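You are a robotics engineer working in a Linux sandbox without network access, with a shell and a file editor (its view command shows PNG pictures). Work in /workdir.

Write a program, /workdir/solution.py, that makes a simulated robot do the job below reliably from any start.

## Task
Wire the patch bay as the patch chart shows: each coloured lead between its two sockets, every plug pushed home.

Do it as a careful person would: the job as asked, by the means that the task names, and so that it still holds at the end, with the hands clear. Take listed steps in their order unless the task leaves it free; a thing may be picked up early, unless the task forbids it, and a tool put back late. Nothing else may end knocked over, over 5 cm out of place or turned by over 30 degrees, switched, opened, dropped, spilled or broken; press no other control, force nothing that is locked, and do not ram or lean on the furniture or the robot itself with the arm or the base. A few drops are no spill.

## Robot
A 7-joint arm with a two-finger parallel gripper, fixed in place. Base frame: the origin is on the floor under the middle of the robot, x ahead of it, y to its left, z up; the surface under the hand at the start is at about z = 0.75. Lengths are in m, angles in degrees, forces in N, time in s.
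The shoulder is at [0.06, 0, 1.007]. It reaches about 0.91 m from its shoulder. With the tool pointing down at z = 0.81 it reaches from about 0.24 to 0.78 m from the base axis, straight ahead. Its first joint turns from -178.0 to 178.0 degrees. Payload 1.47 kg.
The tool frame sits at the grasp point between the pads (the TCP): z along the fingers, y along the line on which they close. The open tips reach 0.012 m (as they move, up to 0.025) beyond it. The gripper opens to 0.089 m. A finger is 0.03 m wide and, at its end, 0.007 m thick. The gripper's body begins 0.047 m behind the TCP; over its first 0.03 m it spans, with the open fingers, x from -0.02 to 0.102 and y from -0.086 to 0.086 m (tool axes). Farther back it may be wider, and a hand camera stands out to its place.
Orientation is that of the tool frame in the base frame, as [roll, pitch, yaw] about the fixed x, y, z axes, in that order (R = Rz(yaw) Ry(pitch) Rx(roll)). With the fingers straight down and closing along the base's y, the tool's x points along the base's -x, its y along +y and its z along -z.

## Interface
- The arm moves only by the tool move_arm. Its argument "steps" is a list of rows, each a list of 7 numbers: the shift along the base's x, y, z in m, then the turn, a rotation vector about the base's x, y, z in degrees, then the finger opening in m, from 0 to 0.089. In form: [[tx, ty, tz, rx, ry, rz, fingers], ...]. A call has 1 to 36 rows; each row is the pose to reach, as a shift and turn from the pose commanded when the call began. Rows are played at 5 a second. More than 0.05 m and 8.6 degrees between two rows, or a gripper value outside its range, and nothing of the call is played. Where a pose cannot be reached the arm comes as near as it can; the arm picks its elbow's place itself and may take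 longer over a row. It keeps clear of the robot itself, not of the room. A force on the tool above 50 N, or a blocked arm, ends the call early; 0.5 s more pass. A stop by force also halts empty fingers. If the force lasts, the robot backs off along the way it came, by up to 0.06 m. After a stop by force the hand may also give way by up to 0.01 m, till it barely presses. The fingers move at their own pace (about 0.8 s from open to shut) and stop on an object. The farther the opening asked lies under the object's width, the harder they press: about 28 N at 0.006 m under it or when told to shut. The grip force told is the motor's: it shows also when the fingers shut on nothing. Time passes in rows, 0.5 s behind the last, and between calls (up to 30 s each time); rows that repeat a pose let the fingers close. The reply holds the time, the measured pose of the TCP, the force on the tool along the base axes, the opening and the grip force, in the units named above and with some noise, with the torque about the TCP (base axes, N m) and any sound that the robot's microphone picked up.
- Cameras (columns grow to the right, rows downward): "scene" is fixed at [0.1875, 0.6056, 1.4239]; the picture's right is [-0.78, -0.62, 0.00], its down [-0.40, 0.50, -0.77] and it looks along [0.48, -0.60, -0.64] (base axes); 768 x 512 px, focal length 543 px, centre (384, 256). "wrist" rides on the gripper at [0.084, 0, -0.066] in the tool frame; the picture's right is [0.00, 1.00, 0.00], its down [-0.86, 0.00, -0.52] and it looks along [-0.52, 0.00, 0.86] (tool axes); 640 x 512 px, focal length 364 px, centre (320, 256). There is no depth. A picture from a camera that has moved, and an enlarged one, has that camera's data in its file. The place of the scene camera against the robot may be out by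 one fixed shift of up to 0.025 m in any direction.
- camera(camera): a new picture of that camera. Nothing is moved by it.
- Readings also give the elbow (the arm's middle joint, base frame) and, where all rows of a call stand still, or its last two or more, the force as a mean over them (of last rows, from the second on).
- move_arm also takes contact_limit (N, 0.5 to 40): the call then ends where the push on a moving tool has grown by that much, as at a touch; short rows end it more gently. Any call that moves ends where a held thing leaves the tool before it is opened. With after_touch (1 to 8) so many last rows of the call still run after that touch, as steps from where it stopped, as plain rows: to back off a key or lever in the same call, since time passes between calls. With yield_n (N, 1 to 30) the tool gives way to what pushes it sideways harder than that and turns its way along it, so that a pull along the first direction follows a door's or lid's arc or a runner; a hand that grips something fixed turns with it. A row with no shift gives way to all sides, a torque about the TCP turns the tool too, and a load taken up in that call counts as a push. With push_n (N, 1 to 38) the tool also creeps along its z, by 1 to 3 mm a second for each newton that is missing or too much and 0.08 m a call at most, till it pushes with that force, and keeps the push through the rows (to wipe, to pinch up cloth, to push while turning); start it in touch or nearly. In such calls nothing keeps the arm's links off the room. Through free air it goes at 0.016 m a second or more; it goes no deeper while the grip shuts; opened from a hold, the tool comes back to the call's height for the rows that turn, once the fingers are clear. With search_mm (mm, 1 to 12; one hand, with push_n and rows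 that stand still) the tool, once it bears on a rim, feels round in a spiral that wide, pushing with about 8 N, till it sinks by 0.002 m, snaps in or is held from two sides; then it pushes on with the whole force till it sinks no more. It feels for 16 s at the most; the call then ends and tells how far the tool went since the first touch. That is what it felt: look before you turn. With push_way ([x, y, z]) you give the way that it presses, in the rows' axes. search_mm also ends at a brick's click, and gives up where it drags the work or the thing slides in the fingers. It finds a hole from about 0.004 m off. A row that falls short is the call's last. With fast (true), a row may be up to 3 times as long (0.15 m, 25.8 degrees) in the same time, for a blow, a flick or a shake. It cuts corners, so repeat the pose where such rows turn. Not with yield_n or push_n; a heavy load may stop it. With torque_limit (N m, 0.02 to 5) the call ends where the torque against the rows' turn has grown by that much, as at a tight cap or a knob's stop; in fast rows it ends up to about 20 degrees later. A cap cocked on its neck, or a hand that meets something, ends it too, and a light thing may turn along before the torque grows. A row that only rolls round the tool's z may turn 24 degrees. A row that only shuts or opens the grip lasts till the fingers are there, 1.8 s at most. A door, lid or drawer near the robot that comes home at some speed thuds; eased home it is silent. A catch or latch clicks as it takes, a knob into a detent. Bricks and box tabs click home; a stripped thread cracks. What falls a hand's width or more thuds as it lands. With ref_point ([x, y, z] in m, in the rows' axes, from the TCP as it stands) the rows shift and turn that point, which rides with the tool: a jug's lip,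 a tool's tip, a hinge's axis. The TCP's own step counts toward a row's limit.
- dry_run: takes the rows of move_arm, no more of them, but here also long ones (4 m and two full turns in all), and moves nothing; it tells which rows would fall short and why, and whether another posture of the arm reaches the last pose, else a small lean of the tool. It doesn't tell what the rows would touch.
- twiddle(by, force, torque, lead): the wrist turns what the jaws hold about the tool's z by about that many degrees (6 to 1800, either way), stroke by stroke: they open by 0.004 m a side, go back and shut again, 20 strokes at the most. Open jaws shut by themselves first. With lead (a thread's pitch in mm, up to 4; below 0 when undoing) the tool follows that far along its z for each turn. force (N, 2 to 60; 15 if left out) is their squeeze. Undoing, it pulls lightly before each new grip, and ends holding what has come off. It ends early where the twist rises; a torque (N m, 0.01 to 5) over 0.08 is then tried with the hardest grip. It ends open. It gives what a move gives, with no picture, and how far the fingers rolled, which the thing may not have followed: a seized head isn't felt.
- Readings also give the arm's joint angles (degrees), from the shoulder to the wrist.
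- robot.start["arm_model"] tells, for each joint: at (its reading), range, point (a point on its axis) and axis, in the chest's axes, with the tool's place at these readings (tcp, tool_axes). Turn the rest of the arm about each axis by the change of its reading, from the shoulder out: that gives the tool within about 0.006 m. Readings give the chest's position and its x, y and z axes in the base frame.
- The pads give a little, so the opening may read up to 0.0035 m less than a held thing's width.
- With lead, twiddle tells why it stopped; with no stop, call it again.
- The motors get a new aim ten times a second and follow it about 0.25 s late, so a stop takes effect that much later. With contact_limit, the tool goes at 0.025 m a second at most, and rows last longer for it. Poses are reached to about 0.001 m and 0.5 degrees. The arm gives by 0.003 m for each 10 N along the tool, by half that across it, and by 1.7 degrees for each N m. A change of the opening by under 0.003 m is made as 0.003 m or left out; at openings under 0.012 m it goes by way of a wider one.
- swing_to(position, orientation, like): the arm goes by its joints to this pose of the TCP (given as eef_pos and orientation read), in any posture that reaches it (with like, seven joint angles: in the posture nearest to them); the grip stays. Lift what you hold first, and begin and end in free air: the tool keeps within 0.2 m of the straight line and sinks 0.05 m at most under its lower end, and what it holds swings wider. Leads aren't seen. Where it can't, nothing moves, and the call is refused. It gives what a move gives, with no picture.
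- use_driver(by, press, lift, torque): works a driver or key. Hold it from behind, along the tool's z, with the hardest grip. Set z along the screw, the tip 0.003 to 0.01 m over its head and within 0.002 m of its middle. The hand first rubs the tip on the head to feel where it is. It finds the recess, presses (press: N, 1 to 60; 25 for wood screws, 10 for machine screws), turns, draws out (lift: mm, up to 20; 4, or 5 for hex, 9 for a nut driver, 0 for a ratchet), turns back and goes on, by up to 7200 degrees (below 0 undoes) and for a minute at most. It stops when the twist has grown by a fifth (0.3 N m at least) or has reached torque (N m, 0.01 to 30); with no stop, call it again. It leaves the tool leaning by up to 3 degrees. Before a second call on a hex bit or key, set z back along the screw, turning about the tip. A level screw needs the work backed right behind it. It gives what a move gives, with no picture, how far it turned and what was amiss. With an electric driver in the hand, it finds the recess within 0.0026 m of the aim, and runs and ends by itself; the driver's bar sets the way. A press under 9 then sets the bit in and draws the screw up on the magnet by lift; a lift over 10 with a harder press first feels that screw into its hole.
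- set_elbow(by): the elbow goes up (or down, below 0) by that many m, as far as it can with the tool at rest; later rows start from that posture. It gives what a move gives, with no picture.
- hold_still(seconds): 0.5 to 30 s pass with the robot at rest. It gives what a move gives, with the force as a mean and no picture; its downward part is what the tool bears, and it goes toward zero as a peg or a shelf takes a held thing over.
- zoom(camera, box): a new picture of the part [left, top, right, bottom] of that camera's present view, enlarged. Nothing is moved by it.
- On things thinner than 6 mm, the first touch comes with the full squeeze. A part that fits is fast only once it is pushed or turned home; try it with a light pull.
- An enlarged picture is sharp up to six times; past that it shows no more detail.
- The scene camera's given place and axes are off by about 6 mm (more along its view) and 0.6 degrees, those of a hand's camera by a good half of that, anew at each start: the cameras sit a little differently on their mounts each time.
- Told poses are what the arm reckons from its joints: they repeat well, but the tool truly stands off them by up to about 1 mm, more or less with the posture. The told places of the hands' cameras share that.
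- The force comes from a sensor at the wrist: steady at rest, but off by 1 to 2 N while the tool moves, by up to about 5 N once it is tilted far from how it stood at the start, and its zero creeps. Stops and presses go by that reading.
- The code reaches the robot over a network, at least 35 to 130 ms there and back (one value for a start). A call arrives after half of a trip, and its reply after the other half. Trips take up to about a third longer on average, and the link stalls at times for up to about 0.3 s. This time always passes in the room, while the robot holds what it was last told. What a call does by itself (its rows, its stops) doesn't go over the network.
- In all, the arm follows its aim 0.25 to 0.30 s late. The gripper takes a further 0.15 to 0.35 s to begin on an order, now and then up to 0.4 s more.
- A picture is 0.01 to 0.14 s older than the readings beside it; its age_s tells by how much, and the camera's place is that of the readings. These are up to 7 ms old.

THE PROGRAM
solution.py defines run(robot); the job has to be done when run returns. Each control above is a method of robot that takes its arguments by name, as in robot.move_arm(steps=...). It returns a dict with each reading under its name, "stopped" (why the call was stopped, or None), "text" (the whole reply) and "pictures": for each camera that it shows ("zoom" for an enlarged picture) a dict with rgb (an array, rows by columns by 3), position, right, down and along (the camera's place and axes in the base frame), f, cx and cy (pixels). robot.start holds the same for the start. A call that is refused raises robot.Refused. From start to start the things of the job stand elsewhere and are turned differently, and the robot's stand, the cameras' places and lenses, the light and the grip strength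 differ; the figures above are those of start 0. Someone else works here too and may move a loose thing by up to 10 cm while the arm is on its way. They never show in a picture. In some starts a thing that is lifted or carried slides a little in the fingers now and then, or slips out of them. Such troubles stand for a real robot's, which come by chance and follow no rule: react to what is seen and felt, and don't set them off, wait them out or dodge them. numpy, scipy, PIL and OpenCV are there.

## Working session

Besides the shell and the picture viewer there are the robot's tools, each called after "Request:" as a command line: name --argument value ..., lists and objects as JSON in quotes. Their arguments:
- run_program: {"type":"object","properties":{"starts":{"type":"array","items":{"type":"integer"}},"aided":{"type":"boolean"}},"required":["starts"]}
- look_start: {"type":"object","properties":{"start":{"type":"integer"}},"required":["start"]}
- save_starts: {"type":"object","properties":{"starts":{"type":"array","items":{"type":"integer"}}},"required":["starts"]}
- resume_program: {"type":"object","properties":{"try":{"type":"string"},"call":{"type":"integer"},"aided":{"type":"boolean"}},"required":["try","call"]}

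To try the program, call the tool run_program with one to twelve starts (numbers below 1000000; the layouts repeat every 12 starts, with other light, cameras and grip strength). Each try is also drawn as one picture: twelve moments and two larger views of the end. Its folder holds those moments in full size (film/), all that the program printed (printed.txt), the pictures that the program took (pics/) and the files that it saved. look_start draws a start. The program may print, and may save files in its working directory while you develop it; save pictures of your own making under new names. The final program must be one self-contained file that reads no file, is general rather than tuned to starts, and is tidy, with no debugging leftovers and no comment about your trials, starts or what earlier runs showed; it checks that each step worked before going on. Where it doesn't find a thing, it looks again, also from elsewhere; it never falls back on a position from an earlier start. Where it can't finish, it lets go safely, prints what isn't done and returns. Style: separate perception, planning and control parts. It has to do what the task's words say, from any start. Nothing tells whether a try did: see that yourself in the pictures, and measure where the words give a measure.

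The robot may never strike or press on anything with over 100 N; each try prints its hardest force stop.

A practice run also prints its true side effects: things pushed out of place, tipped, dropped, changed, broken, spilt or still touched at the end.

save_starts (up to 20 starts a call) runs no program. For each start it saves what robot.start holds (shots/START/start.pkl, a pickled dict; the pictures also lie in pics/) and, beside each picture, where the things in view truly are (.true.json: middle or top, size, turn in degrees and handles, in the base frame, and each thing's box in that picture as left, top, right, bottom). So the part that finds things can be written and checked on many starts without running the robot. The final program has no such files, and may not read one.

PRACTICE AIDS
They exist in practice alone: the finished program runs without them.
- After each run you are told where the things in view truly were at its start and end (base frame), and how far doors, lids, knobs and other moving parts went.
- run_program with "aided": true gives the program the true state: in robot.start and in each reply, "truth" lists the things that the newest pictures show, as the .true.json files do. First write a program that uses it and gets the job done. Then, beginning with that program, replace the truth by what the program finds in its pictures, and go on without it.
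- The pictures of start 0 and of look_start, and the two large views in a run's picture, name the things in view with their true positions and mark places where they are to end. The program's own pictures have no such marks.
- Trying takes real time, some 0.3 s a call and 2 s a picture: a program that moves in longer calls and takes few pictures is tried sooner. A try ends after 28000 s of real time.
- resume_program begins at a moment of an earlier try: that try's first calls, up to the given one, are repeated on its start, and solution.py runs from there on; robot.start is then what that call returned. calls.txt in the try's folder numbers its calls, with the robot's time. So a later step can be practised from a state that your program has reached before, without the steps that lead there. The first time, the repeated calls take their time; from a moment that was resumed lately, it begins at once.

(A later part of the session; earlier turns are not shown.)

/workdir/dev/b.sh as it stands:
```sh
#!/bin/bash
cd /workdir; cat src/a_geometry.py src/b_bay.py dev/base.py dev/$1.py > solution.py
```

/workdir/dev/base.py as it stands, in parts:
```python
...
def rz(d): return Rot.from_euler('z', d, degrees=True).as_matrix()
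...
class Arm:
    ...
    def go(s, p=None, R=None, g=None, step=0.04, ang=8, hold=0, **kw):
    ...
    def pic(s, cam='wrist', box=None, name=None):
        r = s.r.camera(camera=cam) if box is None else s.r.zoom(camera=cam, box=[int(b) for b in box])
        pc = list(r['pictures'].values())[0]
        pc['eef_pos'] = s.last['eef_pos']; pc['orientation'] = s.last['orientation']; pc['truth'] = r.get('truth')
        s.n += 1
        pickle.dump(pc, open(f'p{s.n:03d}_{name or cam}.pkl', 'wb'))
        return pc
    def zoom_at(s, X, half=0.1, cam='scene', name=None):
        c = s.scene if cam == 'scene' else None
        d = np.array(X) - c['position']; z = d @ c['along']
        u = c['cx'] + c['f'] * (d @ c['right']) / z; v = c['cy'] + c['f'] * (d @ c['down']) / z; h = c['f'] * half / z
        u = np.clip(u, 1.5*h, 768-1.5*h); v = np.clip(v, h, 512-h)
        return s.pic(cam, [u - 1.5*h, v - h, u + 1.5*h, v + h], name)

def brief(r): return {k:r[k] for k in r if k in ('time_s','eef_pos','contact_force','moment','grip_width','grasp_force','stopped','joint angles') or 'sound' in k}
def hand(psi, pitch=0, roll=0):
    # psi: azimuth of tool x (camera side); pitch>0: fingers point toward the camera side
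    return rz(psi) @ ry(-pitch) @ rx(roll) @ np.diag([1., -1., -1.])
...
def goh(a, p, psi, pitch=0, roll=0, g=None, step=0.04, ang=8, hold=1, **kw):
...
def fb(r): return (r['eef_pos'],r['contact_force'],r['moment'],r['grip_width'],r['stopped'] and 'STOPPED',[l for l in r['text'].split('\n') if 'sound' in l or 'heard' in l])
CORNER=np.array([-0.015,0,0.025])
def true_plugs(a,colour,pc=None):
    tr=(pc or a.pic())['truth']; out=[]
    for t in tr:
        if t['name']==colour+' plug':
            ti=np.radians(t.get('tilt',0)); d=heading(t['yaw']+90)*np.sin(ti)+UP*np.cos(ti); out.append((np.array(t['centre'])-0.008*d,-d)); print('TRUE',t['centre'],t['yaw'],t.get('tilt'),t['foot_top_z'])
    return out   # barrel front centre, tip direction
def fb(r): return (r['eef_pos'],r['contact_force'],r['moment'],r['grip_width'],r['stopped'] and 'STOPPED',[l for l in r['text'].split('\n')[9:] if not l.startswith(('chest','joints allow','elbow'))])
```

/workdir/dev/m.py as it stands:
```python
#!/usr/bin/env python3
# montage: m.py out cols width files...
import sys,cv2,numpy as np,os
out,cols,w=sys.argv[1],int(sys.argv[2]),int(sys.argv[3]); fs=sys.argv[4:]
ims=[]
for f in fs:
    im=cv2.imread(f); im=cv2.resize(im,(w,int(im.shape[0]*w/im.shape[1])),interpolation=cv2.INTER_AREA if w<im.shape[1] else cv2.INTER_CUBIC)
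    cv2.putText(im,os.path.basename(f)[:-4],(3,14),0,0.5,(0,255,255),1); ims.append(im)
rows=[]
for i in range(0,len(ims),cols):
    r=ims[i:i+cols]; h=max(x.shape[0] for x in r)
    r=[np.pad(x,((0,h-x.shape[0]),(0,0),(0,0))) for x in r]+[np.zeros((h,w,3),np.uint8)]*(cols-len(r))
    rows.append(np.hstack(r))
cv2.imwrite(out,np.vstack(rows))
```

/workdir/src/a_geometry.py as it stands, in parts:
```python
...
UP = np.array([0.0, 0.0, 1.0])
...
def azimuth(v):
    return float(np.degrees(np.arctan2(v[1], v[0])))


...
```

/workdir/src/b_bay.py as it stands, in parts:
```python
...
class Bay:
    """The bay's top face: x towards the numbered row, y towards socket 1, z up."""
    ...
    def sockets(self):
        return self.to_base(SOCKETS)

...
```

Request:
resume_program --try "008_start0" --call 31

```text
start 0: the program ran to its end; ended at 81 s after 22 calls; force stops 0; side effects: pb white lead b is still touched; picture: runs/010_start0/film.png
truly, at the start (base frame, m): green patch lead middle [0.607, 0.322, 0.753]; green plug middle [0.488, 0.347, 0.757], turned -91.0 degrees; green plug middle [0.487, 0.301, 0.757], turned -91.0 degrees; white patch lead middle [0.589, 0.223, 0.753]; white plug middle [0.468, 0.245, 0.757], turned -89.0 degrees; white plug middle [0.469, 0.199, 0.757], turned -89.0 degrees; red patch lead middle [0.81, 0.153, 0.753]; red plug middle [0.695, 0.193, 0.757], turned -98.0 degrees; red plug middle [0.688, 0.148, 0.757], turned -98.0 degrees; blue patch lead middle [0.669, -0.28, 0.753]; blue plug middle [0.549, -0.256, 0.757], turned -90.0 degrees; blue plug middle [0.549, -0.302, 0.757], turned -90.0 degrees; yellow patch lead middle [0.711, -0.361, 0.754]; yellow plug middle [0.592, -0.334, 0.757],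 turned -92.0 degrees; yellow plug middle [0.591, -0.38, 0.757], turned -92.0 degrees; purple patch lead middle [0.589, -0.38, 0.753]
truly, at the end (base frame, m): green patch lead middle [0.607, 0.322, 0.753]; green plug middle [0.488, 0.347, 0.757], turned -91.0 degrees; green plug middle [0.487, 0.301, 0.757], turned -91.0 degrees; white patch lead middle [0.615, -0.013, 0.844]; white plug middle [0.474, 0.047, 0.766], turned -119.0 degrees; white plug middle [0.645, -0.113, 0.822], turned -6.0 degrees; red patch lead middle [0.81, 0.153, 0.753]; red plug middle [0.695, 0.193, 0.757], turned -98.0 degrees; red plug middle [0.688, 0.148, 0.757], turned -98.0 degrees; blue patch lead middle [0.669, -0.28, 0.753]; blue plug middle [0.549, -0.256, 0.757], turned -90.0 degrees; blue plug middle [0.549, -0.302, 0.757], turned -90.0 degrees; yellow patch lead middle [0.711, -0.361, 0.754]; yellow plug middle [0.592, -0.334, 0.757], turned -92.0 degrees; yellow plug middle [0.591, -0.38, 0.757], turned -92.0 degrees; purple patch lead middle [0.589, -0.38, 0.753]
idth: 0.014; grasp_force: 28.2; joint angles: [-10.9, 51.6, -28.1, 72.0, 60.3, 93.5, 46.0]; elbow: [0.309, -0.0729, 1.153]; joints allow a turn about the tool's z of: [130.0, -230.0]; the tool went since the first touch: [0.0005, 0.0004, -0.0078]; chest position: [0.0002, 0.0, 1.007]; chest axes: [[1.0, 0.0, 0.0], [0.0, 1.0, 0.0], [0.0, 0.0, 1.0]]; stopped in row 4: it sank and bears again, or is held from two sides; the commanded pose is now the measured one
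STOP time_s: 65.3; eef_pos: [0.6482, -0.1337, 0.834]; orientation: [-179.5, 48.8, -94.7]; contact_force: [-0.1, 0.1, 19.7]; mean force: [-2.1, 0.67, 15.19]; moment: [0.32, -0.02, -0.05]; grip_width: 0.014; grasp_force: 27.6; joint angles: [-12.6, 53.4, -26.6, 71.5, 61.7, 93.7, 44.2]; elbow: [0.3121, -0.08, 1.1442]; joints allow a turn about the tool's z of: [130.0, -230.0]; chest position: [-0.0001, 0.0001, 1.007]; chest axes: [[1.0, 0.0, 0.0004], [0.0, 1.0, -0.0001], [-0.0004, 0.0001, 1.0]]; heard: snap
STOP time_s: 68.3; eef_pos: [0.6484, -0.1338, 0.832]; orientation: [-179.8, 49.2, -94.4]; contact_force: [-0.9, 0.6, 29.6]; mean force: [-1.75, 0.72, 28.03]; moment: [0.33, 0.07, 0.0]; grip_width: 0.014; grasp_force: 28.1; joint angles: [-13.2, 54.3, -26.1, 70.3, 61.6, 94.4, 44.2]; elbow: [0.3129, -0.0828, 1.14]; joints allow a turn about the tool's z of: [130.0, -230.0]; chest position: [-0.0007, 0.0001, 1.0069]; chest axes: [[1.0, 0.0, 0.0006], [0.0, 1.0, -0.0001], [-0.0006, 0.0001, 1.0]]
([0.6484, -0.1338, 0.832], [0.9, 0.3, 26.2], [0.3, 0.01, 0.01], 0.014, None, [])
([0.6484, -0.1337, 0.8321], [3.1, -0.1, 21.1], [0.24, -0.08, 0.01], 0.014, None, [])
([0.6483, -0.1336, 0.8321], [4.9, -0.3, 16.2], [0.17, -0.13, -0.06], 0.014, None, [])
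([0.648, -0.1335, 0.8322], [6.7, -0.5, 11.3], [0.07, -0.19, -0.13], 0.014, None, [])
([0.6477, -0.1333, 0.832], [8.2, -0.9, 6.1], [-0.02, -0.25, -0.19], 0.014, None, [])
([0.6476, -0.1333, 0.8321], [7.5, -0.8, 2.1], [-0.1, -0.24, -0.17], 0.014, None, [])
([0.6474, -0.1331, 0.8323], [9.4, -1.2, -3.0], [-0.21, -0.25, -0.21], 0.014, None, [])
([0.6461, -0.1333, 0.8325], [8.6, -2.2, -7.7], [-0.44, -0.15, -0.16], 0.014, None, [])
([0.6442, -0.1341, 0.8337], [6.2, -2.2, -10.4], [-0.36, -0.17, -0.13], 0.014, None, [])
([0.6438, -0.1338, 0.836], [5.3, -2.5, -10.4], [-0.43, -0.16, -0.14], 0.014, None, [])
([0.6434, -0.134, 0.8388], [4.7, -1.7, -10.2], [-0.39, -0.15, -0.11], 0.014, None, [])
([0.6434, -0.1341, 0.8412], [4.6, -1.5, -10.3], [-0.4, -0.16, -0.11], 0.014, None, [])
```

```bash
cd /workdir; head -2 runs/010_start0/printed.txt | cut -c1-400; dev/m.py tmp/a.png 4 420 $(ls runs/010_start0/pics/*.png | tail -n 4)
```

```text
28.1
STOP time_s: 62.3; eef_pos: [0.6483, -0.1333, 0.847]; orientation: [179.4, 46.4, -95.6]; contact_force: [-0.7, 0.9, 1.2]; mean force: [-1.36, 0.4, 5.27]; moment: [-0.01, -0.02, -0.02]; grip_width: 0.014; grasp_force: 28.2; joint angles: [-10.9, 51.6, -28.1, 72.0, 60.3, 93.5, 46.0]; elbow: [0.309, -0.0729, 1.153]; joints allow a turn about the tool's z of: [130.0, -230.0]; the tool went since the f
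```

View /workdir/tmp/a.png

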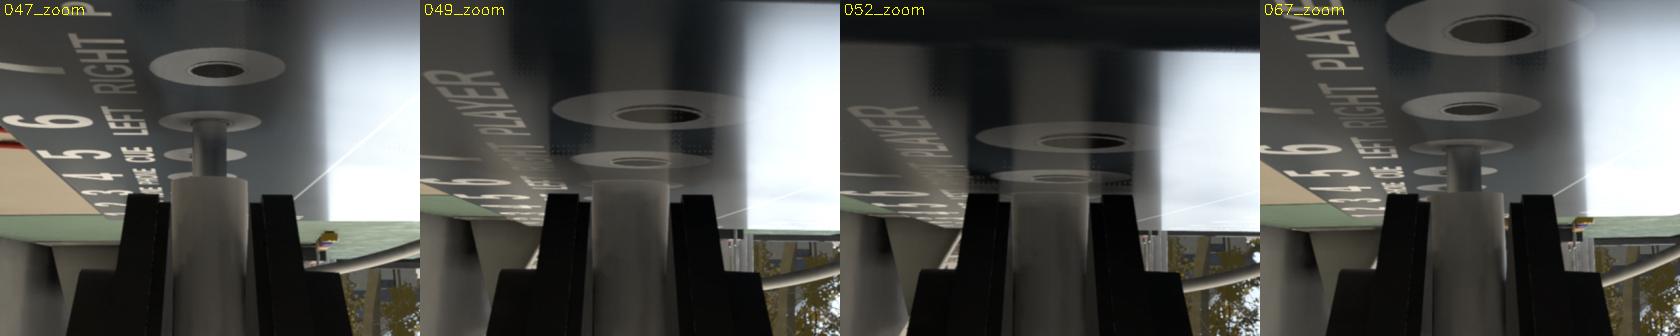

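```bash
cd /workdir; tail -3 runs/009_start0/calls.txt; cat > dev/e9.py <<'EOF'
def run(robot):
    a = Arm(robot); a.scene = robot.camera(camera='scene')['pictures']['scene']
    b=Bay(np.array([0.6232,-0.0545,0.805]),rz(-6.0)); S=b.sockets[12]
    F,t=min(true_plugs(a,'white',a.zoom_at([0.58,-0.05,0.83],0.15)),key=lambda p:p[0][2])
    psi=azimuth(t); pitch=45+np.degrees(np.arcsin(t[2])); R=hand(psi,pitch); n=np.cross(R[:,1],t); n*=np.sign(n[2])
    p=F-0.026*t-0.008*n-R@CORNER; held=R.T@(F-p)
    goh(a,[0.45,-0.1,1.0],0,0); goh(a,p+[0,0,0.15],psi,pitch,g=0.034); a.pic(); a.go(p-0.04*R[:,2]); a.pic(); print(fb(a.go(p,step=0.008))); print(fb(a.go(g=0,hold=2))); a.pic()
    a.go(p+[0,0,0.1],step=0.02); 
    R=hand(165,-45); P=lambda X:X-R@held
    st=S+[-0.08,0,0.05]
    print(brief(goh(a,P(st),165,-45,step=0.02))); a.zoom_at(S+[0,0,0.05],0.15)
    a.go(P(S+[0,0,0.035]),step=0.01,hold=2); a.pic(); a.pic(box=[220,150,420,310])
    a.go(a.p-UP*0.005)
    r=a.go(push_n=14,search_mm=4,push_way=[0,0,-1],hold=3)
    for f in (12,14,16,18,20,22):
        r=a.last=robot.move_arm(steps=[[0,0,0,0,0,0,0]]*8,push_n=f,push_way=[0,0,-1]); print(f,r['orientation'],fb(r))
        if r.get('heard'): break
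    print(r.keys())
    r=robot.move_arm(steps=[[0,0,0,0,0,0,0]]*8,push_n=1,push_way=[0,0,-1]); print(fb(r))
    a.go(g=0.026,hold=2); print(fb(a.go(a.p-0.06*R[:,2],step=0.02))); a.pic(); a.go(a.p+[-0.08,0,0.05]); a.pic(); true_plugs(a,'white',a.zoom_at([0.58,-0.05,0.83],0.15))
EOF
dev/b.sh e9
```

```text
63 86.8 s move_arm
64 86.9 s camera
65 87.0 s zoom
```

Request:
resume_program --try "009_start0" --call 65 --aided true

```text
start 0: the program ran to its end; ended at 135 s after 31 calls; force stops 0; side effects: none; picture: runs/011_start0/film.png
truly, at the start (base frame, m): green patch lead middle [0.607, 0.322, 0.753]; green plug middle [0.488, 0.347, 0.757], turned -91.0 degrees; green plug middle [0.487, 0.301, 0.757], turned -91.0 degrees; white patch lead middle [0.589, 0.223, 0.753]; white plug middle [0.468, 0.245, 0.757], turned -89.0 degrees; white plug middle [0.469, 0.199, 0.757], turned -89.0 degrees; red patch lead middle [0.81, 0.153, 0.753]; red plug middle [0.695, 0.193, 0.757], turned -98.0 degrees; red plug middle [0.688, 0.148, 0.757], turned -98.0 degrees; blue patch lead middle [0.669, -0.28, 0.753]; blue plug middle [0.549, -0.256, 0.757], turned -90.0 degrees; blue plug middle [0.549, -0.302, 0.757], turned -90.0 degrees; yellow patch lead middle [0.711, -0.361, 0.754]; yellow plug middle [0.592, -0.334, 0.757], turned -92.0 degrees; yellow plug middle [0.591, -0.38, 0.757], turned -92.0 degrees; purple patch lead middle [0.589, -0.38, 0.753]
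truly, at the end (base frame, m): green patch lead middle [0.607, 0.322, 0.753]; green plug middle [0.488, 0.347, 0.757], turned -91.0 degrees; green plug middle [0.487, 0.301, 0.757], turned -91.0 degrees; white patch lead middle [0.651, -0.05, 0.917]; white plug middle [0.589, -0.068, 0.824], turned -115.0 degrees; white plug middle [0.65, -0.112, 0.825], turned -6.0 degrees; red patch lead middle [0.81, 0.153, 0.753]; red plug middle [0.695, 0.193, 0.757], turned -98.0 degrees; red plug middle [0.688, 0.148, 0.757], turned -98.0 degrees; blue patch lead middle [0.669, -0.28, 0.753]; blue plug middle [0.549, -0.256, 0.757], turned -90.0 degrees; blue plug middle [0.549, -0.302, 0.757], turned -90.0 degrees; yellow patch lead middle [0.711, -0.361, 0.754]; yellow plug middle [0.592, -0.334, 0.757], turned -92.0 degrees; yellow plug middle [0.591, -0.38, 0.757], turned -92.0 degrees; purple patch lead middle [0.589, -0.38, 0.753]
TRUE [0.476, 0.049, 0.766] -122.0 68 [0.745, 0.788]
TRUE [0.65, -0.112, 0.825] -6.0 1 [0.787, 0.863]
([0.4896, 0.0408, 0.7935], [0.2, 0.2, 0.3], [-0.04, 0.02, 0.01], 0.0336, None, [])
([0.4896, 0.0408, 0.7937], [0.6, -0.1, 0.7], [-0.02, 0.07, 0.03], 0.014, None, [])
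{'stopped': None, 'time_s': 107.1, 'eef_pos': [0.4892, -0.0632, 0.8877], 'contact_force': [0.2, 0.7, 0.6], 'moment': [-0.03, 0.11, -0.05], 'grip_width': 0.014, 'grasp_force': 27.9, 'joint angles': [34.6, -14.3, -50.6, 149.6, -126.0, 9.6, -61.4]}
STOP time_s: 114.8; eef_pos: [0.5695, -0.0628, 0.8477]; orientation: [179.1, 46.4, 164.5]; contact_force: [0.2, 1.2, 1.8]; mean force: [-0.83, 2.03, 6.19]; moment: [-0.03, 0.09, -0.03]; grip_width: 0.0136; grasp_force: 27.9; joint angles: [24.3, 12.8, -31.2, 128.7, -167.5, 5.7, -1.3]; elbow: [0.1699, 0.0201, 1.2829]; joints allow a turn about the tool's z of: [300.0, -180.0]; the tool went since the first touch: [0.0002, 0.0, -0.0081]; chest position: [0.0002, 0.0, 1.007]; chest axes: [[1.0, 0.0, 0.0], [0.0, 1.0, 0.0], [0.0, 0.0, 1.0]]; stopped in row 4: it sank and bears again, or is held from two sides; the commanded pose is now the measured one
12 [179.0, 46.9, 164.4] ([0.5699, -0.0627, 0.8474], [-5.1, 2.0, 13.4], [-0.12, 0.05, -0.04], 0.0136, None, [])
14 [179.0, 47.0, 164.4] ([0.5699, -0.0627, 0.8474], [-5.0, 2.0, 13.4], [-0.12, 0.04, -0.04], 0.0136, None, [])
16 [178.9, 47.2, 164.4] ([0.5702, -0.0629, 0.8474], [-7.0, 2.2, 17.3], [-0.14, -0.01, -0.04], 0.0136, None, [])
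18 [178.8, 47.3, 164.4] ([0.5702, -0.063, 0.8473], [-6.6, 3.0, 18.2], [-0.18, -0.04, -0.02], 0.0136, None, [])
20 [178.9, 47.4, 164.4] ([0.5702, -0.063, 0.8472], [-6.8, 3.0, 18.4], [-0.13, -0.05, -0.03], 0.0136, None, [])
22 [178.8, 47.5, 164.4] ([0.5702, -0.063, 0.8471], [-8.7, 3.5, 22.0], [-0.18, -0.07, -0.03], 0.0136, None, [])
dict_keys(['stopped', 'text', 'time_s', 'eef_pos', 'orientation', 'contact_force', 'mean force', 'moment', 'grip_width', 'grasp_force', 'joint angles', 'elbow', "joints allow a turn about the tool's z of", 'chest position', 'chest axes', 'truth', 'pictures'])
([0.5701, -0.0629, 0.8475], [-0.1, 1.2, 1.4], [-0.06, 0.01, -0.04], 0.0136, None, [])
([0.5286, -0.0523, 0.8899], [0.2, 0.8, 1.5], [-0.03, 0.16, -0.07], 0.0255, None, [])
TRUE [0.589, -0.068, 0.824] -115.0 1 [0.786, 0.862]
TRUE [0.65, -0.112, 0.825] -6.0 0 [0.787, 0.863]
```

```bash
cd /workdir; dev/m.py tmp/a.png 3 520 $(ls runs/011_start0/pics/*.png | tail -n 9)
```

```text
(no output)
```

View /workdir/tmp/a.png

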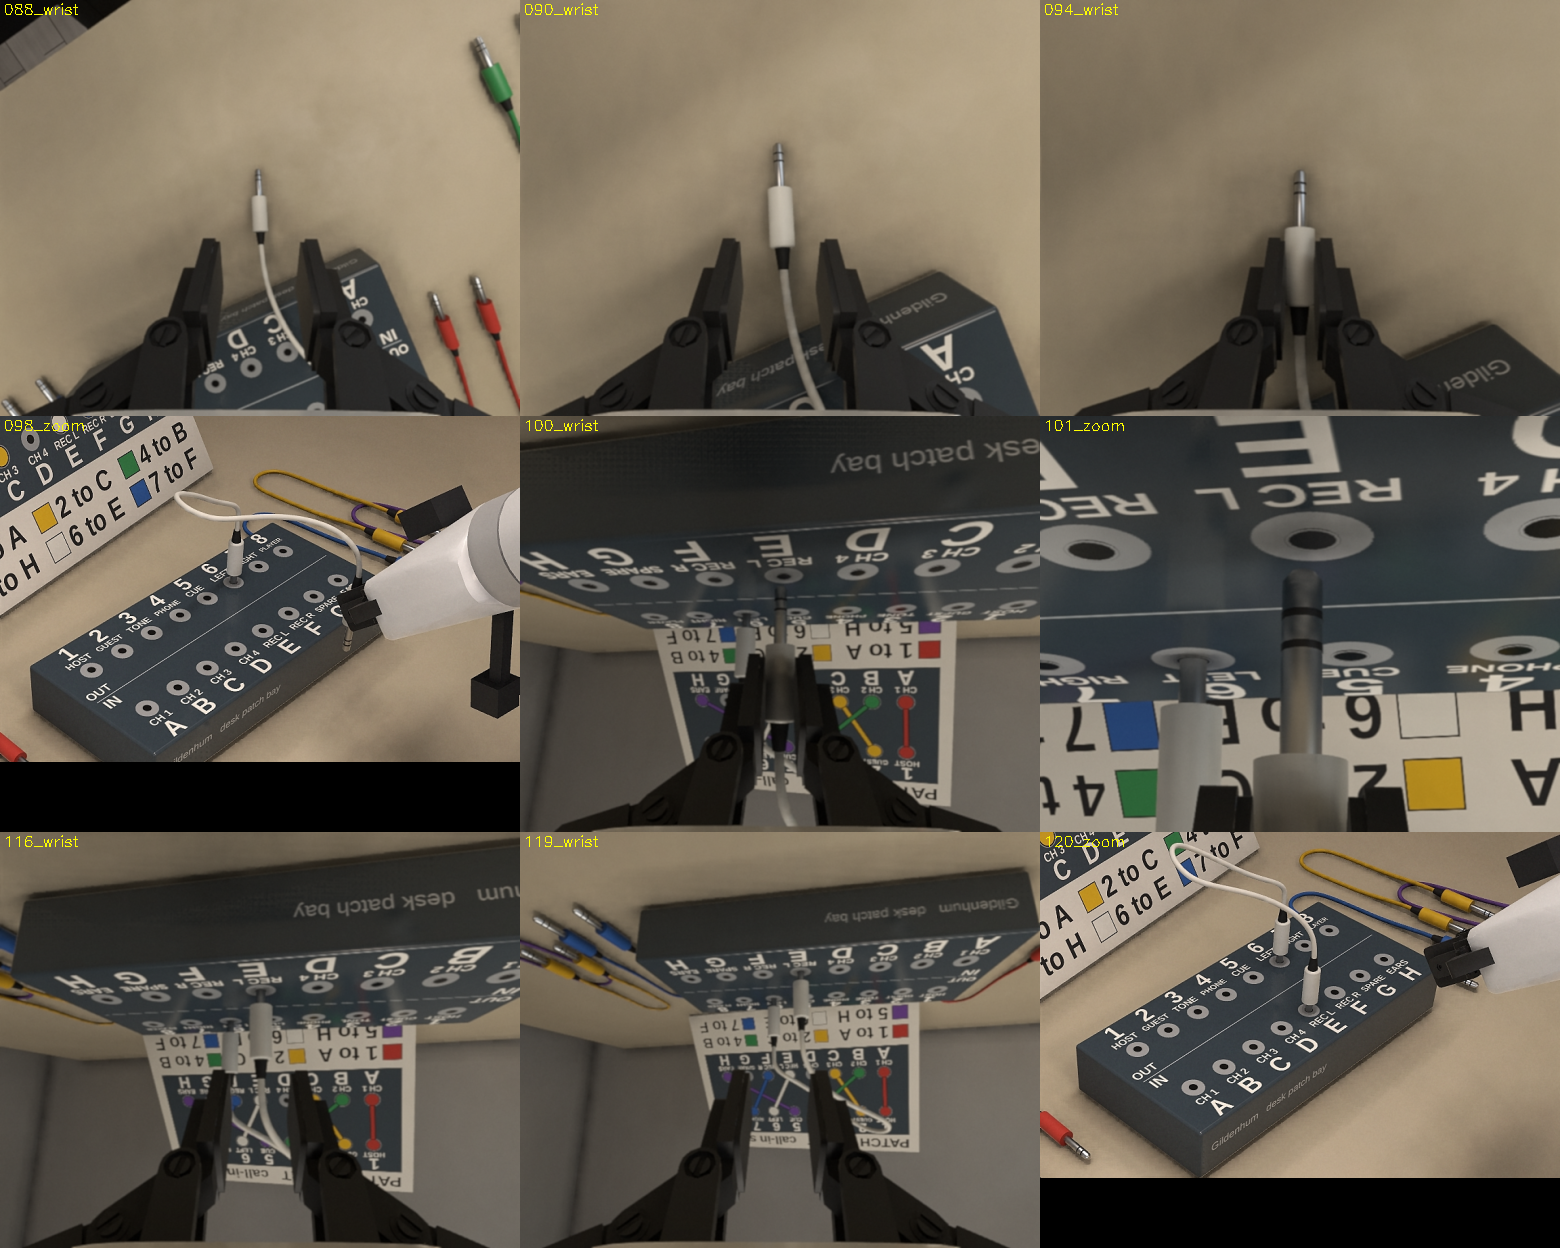

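```bash
cd /workdir; sed -n 80,87p runs/011_start0/calls.txt; cat > dev/e9.py <<'EOF'
def run(robot):
    a = Arm(robot); 
    S=np.array([0.589,-0.068,0.805])
    for f in (6,8,10,12,14,16,18,20,22,24,26,28,30):
        ref=[float(v) for v in S-np.array(a.last['eef_pos'])]
        try:
            r=a.last=robot.move_arm(steps=[[0,0,0,0,0,0,0]]*8,push_n=f,push_way=[0,0,-1],yield_n=1,ref_point=ref)
        except robot.Refused as e:
            print(e); r=a.last=robot.move_arm(steps=[[0,0,0,0,0,0,0]]*8,push_n=f,push_way=[0,0,-1],yield_n=1)
        print(f,r['orientation'],fb(r))
    r=robot.move_arm(steps=[[0,0,0,0,0,0,0]]*8,push_n=1,push_way=[0,0,-1],yield_n=1); print(r['orientation'],fb(r))
    r=a.go(g=0.026,hold=2); print(r['orientation'],fb(r))
EOF
dev/b.sh e9
```

```text
80 110.2 s camera
81 110.3 s zoom
82 111.2 s move_arm
83 114.8 s move_arm
84 117.0 s move_arm
85 119.3 s move_arm
86 121.5 s move_arm
87 123.8 s move_arm
```

Request:
resume_program --try "011_start0" --call 83

```text
start 0: the program ran to its end; ended at 148 s after 15 calls; force stops 0; side effects: none; picture: runs/012_start0/film.png
truly, at the start (base frame, m): green patch lead middle [0.607, 0.322, 0.753]; green plug middle [0.488, 0.347, 0.757], turned -91.0 degrees; green plug middle [0.487, 0.301, 0.757], turned -91.0 degrees; white patch lead middle [0.589, 0.223, 0.753]; white plug middle [0.468, 0.245, 0.757], turned -89.0 degrees; white plug middle [0.469, 0.199, 0.757], turned -89.0 degrees; red patch lead middle [0.81, 0.153, 0.753]; red plug middle [0.695, 0.193, 0.757], turned -98.0 degrees; red plug middle [0.688, 0.148, 0.757], turned -98.0 degrees; blue patch lead middle [0.669, -0.28, 0.753]; blue plug middle [0.549, -0.256, 0.757], turned -90.0 degrees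; blue plug middle [0.549, -0.302, 0.757], turned -90.0 degrees; yellow patch lead middle [0.711, -0.361, 0.754]; yellow plug middle [0.592, -0.334, 0.757], turned -92.0 degrees; yellow plug middle [0.591, -0.38, 0.757], turned -92.0 degrees; purple patch lead middle [0.589, -0.38, 0.753]
truly, at the end (base frame, m): green patch lead middle [0.607, 0.322, 0.753]; green plug middle [0.488, 0.347, 0.757], turned -91.0 degrees; green plug middle [0.487, 0.301, 0.757], turned -91.0 degrees; white patch lead middle [0.649, -0.047, 0.91]; white plug middle [0.589, -0.068, 0.813], turned -119.0 degrees; white plug middle [0.65, -0.112, 0.825], turned -6.0 degrees; red patch lead middle [0.81, 0.153, 0.753]; red plug middle [0.695, 0.193, 0.757], turned -98.0 degrees; red plug middle [0.688, 0.148, 0.757], turned -98.0 degrees; blue patch lead middle [0.669, -0.28, 0.753]; blue plug middle [0.549, -0.256, 0.757], turned -90.0 degrees; blue plug middle [0.549, -0.302, 0.757], turned -90.0 degrees; yellow patch lead middle [0.711, -0.361, 0.754]; yellow plug middle [0.592, -0.334, 0.757], turned -92.0 degrees; yellow plug middle [0.591, -0.38, 0.757], turned -92.0 degrees; purple patch lead middle [0.589, -0.38, 0.753]
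6 [179.0, 46.8, 164.4] ([0.5693, -0.0628, 0.8476], [0.5, 0.9, 6.1], [-0.07, 0.04, -0.03], 0.0136, None, [])
8 [179.1, 46.5, 164.5] ([0.5696, -0.0627, 0.8477], [-0.4, 1.2, 7.9], [-0.06, -0.02, -0.03], 0.0136, None, [])
10 [179.3, 46.0, 164.7] ([0.57, -0.0626, 0.8479], [0.3, 0.9, 10.2], [-0.07, -0.08, -0.02], 0.0136, None, [])
12 [179.5, 45.0, 164.4] ([0.5705, -0.0625, 0.8481], [-0.1, 1.5, 11.9], [-0.07, -0.19, -0.04], 0.0136, None, [])
14 [179.4, 43.9, 164.3] ([0.5708, -0.0625, 0.8482], [1.3, 1.0, 12.6], [-0.07, -0.23, -0.01], 0.0136, None, [])
16 [179.6, 42.5, 164.5] ([0.5712, -0.0624, 0.8484], [-0.4, 1.2, 16.2], [-0.11, -0.3, -0.03], 0.0136, None, [])
18 [179.9, 41.0, 164.4] ([0.5716, -0.0624, 0.8487], [-0.2, 0.7, 17.6], [-0.2, -0.38, -0.01], 0.0136, None, [])
20 [179.8, 39.2, 164.5] ([0.5717, -0.0627, 0.849], [0.7, 0.4, 20.2], [-0.24, -0.42, -0.02], 0.0136, None, [])
22 [179.5, 35.9, 164.3] ([0.5722, -0.0628, 0.84], [-1.3, 1.3, 21.1], [-0.23, -0.32, -0.02], 0.0136, None, ['heard: snap'])
24 [179.4, 34.1, 164.4] ([0.5725, -0.0629, 0.8404], [0.6, -0.2, 24.6], [-0.23, -0.43, -0.02], 0.0136, None, [])
26 [179.7, 30.7, 164.5] ([0.5732, -0.0631, 0.8409], [-0.4, -0.3, 27.6], [-0.25, -0.47, -0.03], 0.0136, None, [])
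28 [179.3, 27.2, 164.5] ([0.5739, -0.0633, 0.8413], [1.6, -0.1, 27.1], [-0.22, -0.47, 0.0], 0.0136, None, [])
30 [179.2, 23.8, 164.9] ([0.5749, -0.0639, 0.8419], [0.7, -0.1, 30.3], [-0.21, -0.48, -0.01], 0.0136, None, [])
[179.3, 20.2, 165.0] ([0.576, -0.0642, 0.8429], [4.3, 0.2, 0.7], [-0.13, -0.2, 0.02], 0.0136, None, [])
[179.4, 19.7, 165.0] ([0.574, -0.0634, 0.8416], [0.2, 0.3, 0.5], [-0.02, 0.05, -0.01], 0.0255, None, [])
```

```bash
cd /workdir; ls; ls runs src dev shots | head -80; cat src/a_geometry.py; cat src/b_bay.py
```

```text
dev
pics
runs
shots
solution.py
src
start0
tmp
dev:
b.sh
base.py
e1.py
e2.py
e3.py
e4.py
e5.py
e6.py
e7.py
e8.py
e9.py
m.py
t1.py
t2.py
t3.py

runs:
002_start0
003_start0
004_start11
004_start3
004_start9
005_start11
005_start3
006_start11
006_start3
006_start9
007_start11
007_start3
007_start9
008_start0
009_start0
010_start0
011_start0
012_start0

shots:
0
1
10
11
12
13
14
15
16
17
18
19
2
3
4
5
6
7
8
9

src:
a_geometry.py
b_bay.py
"""Wires a patch bay as its chart shows."""
import itertools
from dataclasses import dataclass, field

import cv2
import numpy as np
from scipy import ndimage
from scipy.optimize import least_squares
from scipy.spatial.transform import Rotation

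# ---------------------------------------------------------------------------
# Geometry
# ---------------------------------------------------------------------------

UP = np.array([0.0, 0.0, 1.0])


def unit(v):
    v = np.asarray(v, float)
    return v / (np.linalg.norm(v, axis=-1, keepdims=True) + 1e-12)


def norm(v):
    return np.linalg.norm(v, axis=-1)


def turn(axis, degrees):
    return Rotation.from_rotvec(np.asarray(axis, float) * degrees, degrees=True).as_matrix()


def heading(degrees):
    return np.array([np.cos(np.radians(degrees)), np.sin(np.radians(degrees)), 0.0])


def azimuth(v):
    return float(np.degrees(np.arctan2(v[1], v[0])))


def wrap(degrees):
    return (degrees + 180.0) % 360.0 - 180.0


def angle_between(a, b):
    return float(np.degrees(np.arccos(np.clip(unit(a) @ unit(b), -1, 1))))


class Picture:
    """A picture with its pinhole camera; `mount` corrects the camera's told place and axes."""

    def __init__(self, data, mount=None):
        self.rgb = np.ascontiguousarray(data["rgb"], np.uint8)
        self.f = data["f"]
        self.centre = np.array([data["cx"], data["cy"]]) - 0.5
        self.told_origin = np.array(data["position"], float)
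        axes = np.column_stack([data["right"], data["down"], data["along"]])
        self.told_axes = Rotation.from_matrix(axes).as_matrix()
        self.remount(np.zeros(6) if mount is None else mount)

    def remount(self, mount):
        self.origin = self.told_origin + self.told_axes @ mount[:3]
        self.axes = self.told_axes @ Rotation.from_rotvec(mount[3:]).as_matrix()

    def depth(self, points):
        return (points - self.origin) @ self.axes[:, 2]

    def project(self, points):
        local = (points - self.origin) @ self.axes
        return self.centre + self.f * local[..., :2] / np.maximum(local[..., 2:], 1e-4)

    def rays(self, pixels):
        flat = (np.asarray(pixels, float) - self.centre) / self.f
        return flat @ self.axes[:, :2].T + self.axes[:, 2]

    def on_level(self, pixels, z):
        rays = self.rays(pixels)
        return self.origin + rays * ((z - self.origin[2]) / np.minimum(rays[..., 2:], -1e-3))

    def contains(self, pixels, margin=0):
        size = np.array(self.rgb.shape[1::-1]) - 1
        return np.all((pixels >= margin) & (pixels <= size - margin), axis=-1)

    def sample(self, points, image=None):
        """Values of the picture (or of a map laid over it) where the points appear."""
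        return sample(self.rgb if image is None else image, self.project(points))


def sample(image, pixels):
    """Bilinear look-up of an image at an array of pixel positions."""
    flat = np.clip(pixels, -1e4, 1e4).astype(np.float32).reshape(-1, 2)
    count = len(flat)
    grid = np.pad(flat, ((0, -count % 256), (0, 0))).reshape(-1, 256, 2)
    values = cv2.remap(image, grid, None, cv2.INTER_LINEAR, borderMode=cv2.BORDER_REPLICATE)
    return values.reshape((-1,) + image.shape[2:])[:count].reshape(pixels.shape[:-1] + image.shape[2:])


# ---------------------------------------------------------------------------
# Perception: the bay
# ---------------------------------------------------------------------------

SOCKET_NAMES = "12345678ABCDEFGH"
SOCKETS = np.array([[0.066 * (0.5 - row), 0.036 * (3.5 - column), 0.0] for row in (0, 1) for column in range(8)])
HOLE_RADIUS, RING_RADIUS = 0.0036, 0.0098
BAY_HEIGHT = 0.055


@dataclass
class Bay:
    """The bay's top face: x towards the numbered row, y towards socket 1, z up."""
    origin: np.ndarray
    axes: np.ndarray

    def to_base(self, local):
        return self.origin + np.asarray(local) @ self.axes.T

    def to_local(self, points):
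        return (points - self.origin) @ self.axes

    @property
    def sockets(self):
        return self.to_base(SOCKETS)

    def moved(self, change):
        return Bay(self.origin + change[:3], Rotation.from_rotvec(change[3:]).as_matrix() @ self.axes)


def ring_likeness(grey, step):
    """How much each place of a plan view, `step` metres to the pixel, looks like a socket."""
    half = int(round((RING_RADIUS + 0.002) / step))
    radius = np.hypot(*np.mgrid[-half:half + 1, -half:half + 1]) * step
    inside = lambda edge: np.clip((edge - radius) / max(step, 0.0008) + 0.5, 0, 1)
    window = inside(RING_RADIUS + 0.0018)
    window /= window.sum()
    template = inside(RING_RADIUS) - 1.2 * inside(HOLE_RADIUS)
    template -= (template * window).sum()
    template /= np.sqrt((template ** 2 * window).sum())
    spread = cv2.filter2D(grey ** 2, -1, window) - cv2.filter2D(grey, -1, window) ** 2
    return cv2.filter2D(grey, -1, template * window) / np.sqrt(np.maximum(spread, 0) + 9.0)


def locate_bay(picture, top_z):
    """Search a whole picture for the two rows of sockets; None if they are not in it."""
    step = 0.0015
    x, y = np.meshgrid(np.arange(0.25, 0.95, step), np.arange(-0.55, 0.55, step), indexing="ij")
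    plane = np.stack([x, y, np.full_like(x, top_z)], -1)
    score = ring_likeness(picture.sample(plane).mean(2, dtype=np.float32), step)
    score *= picture.contains(picture.project(plane), 4)
    score = cv2.GaussianBlur(ndimage.maximum_filter(np.maximum(score - 0.35, 0), 3), (0, 0), 0.8)
    peaks = np.argwhere((score == ndimage.maximum_filter(score, 9)) & (score > 0.15))
    peaks = peaks[np.argsort(-score[tuple(peaks.T)])[:12]]
    best, best_score = None, 2.2
    for yaw in np.arange(-60, 60, 0.75) if len(peaks) else []:
        axes = turn(UP, yaw)
        offsets = (SOCKETS @ axes.T)[:, :2] / step
        centres = (peaks[:, None] - offsets).reshape(-1, 2)
        totals = sample(score, (centres[:, None] + offsets)[..., ::-1]).sum(1)
        if totals.max() > best_score:
            best_score = totals.max()
            best = Bay(plane[0, 0] + np.append(centres[totals.argmax()] * step, 0), axes)
    return best


def sight_sockets(picture, bay, reach):
    """The sockets that show within `reach` of where they are expected: (indices, pixels)."""
    step = 0.0004
    inner = int(reach / step) + 1
    half = inner + int((RING_RADIUS + 0.002) / step)
    patch = np.dstack([*np.mgrid[-half:half + 1, -half:half + 1] * step, np.zeros((2 * half + 1,) * 2)])
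    grey = picture.rgb.mean(2, dtype=np.float32)
    indices, pixels = [], []
    for index, socket in enumerate(SOCKETS):
        centre = bay.to_base(socket)
        if not picture.contains(picture.project(centre), abs(picture.f * RING_RADIUS / picture.depth(centre))):
            continue
        score = ring_likeness(picture.sample(bay.to_base(socket + patch), grey), step)
        score = score[half - inner:half + inner + 1, half - inner:half + inner + 1]
        i, j = np.unravel_index(score.argmax(), score.shape)
        if score[i, j] < 0.75 or min(i, j) == 0 or max(i, j) == 2 * inner:
            continue
        found = np.array([i + peak_offset(*score[i - 1:i + 2, j]), j + peak_offset(*score[i, j - 1:j + 2]), inner])
        indices.append(index)
        pixels.append(picture.project(bay.to_base(socket + (found - inner) * step)))
    return np.array(indices, int), np.array(pixels).reshape(-1, 2)


def peak_offset(before, at, after):
    return 0.5 * (before - after) / np.minimum(before - 2 * at + after, -1e-9)


def calibrate(pictures, bay):
    """Fit the hand camera's mount and the bay's pose together to the sockets in several pictures."""
    mount = np.zeros(6)
    for reach in (0.012, 0.004):
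        sightings = [sight_sockets(picture, bay, reach) for picture in pictures]

        def misfit(x):
            errors = [x[:3] / 0.005, x[3:6] / 0.008, x[9:11] / 0.02]
            for picture, (indices, pixels) in zip(pictures, sightings):
                picture.remount(x[:6])
                errors.append((picture.project(bay.moved(x[6:]).sockets[indices]) - pixels).ravel() / 0.5)
            return np.concatenate(errors)

        fit = least_squares(misfit, np.append(mount, np.zeros(6)), loss="soft_l1", x_scale=0.005)
        errors = misfit(fit.x)[8:] * 0.5
        mount, bay = fit.x[:6], bay.moved(fit.x[6:])
    return mount, bay, errors, [len(s[0]) for s in sightings]
```

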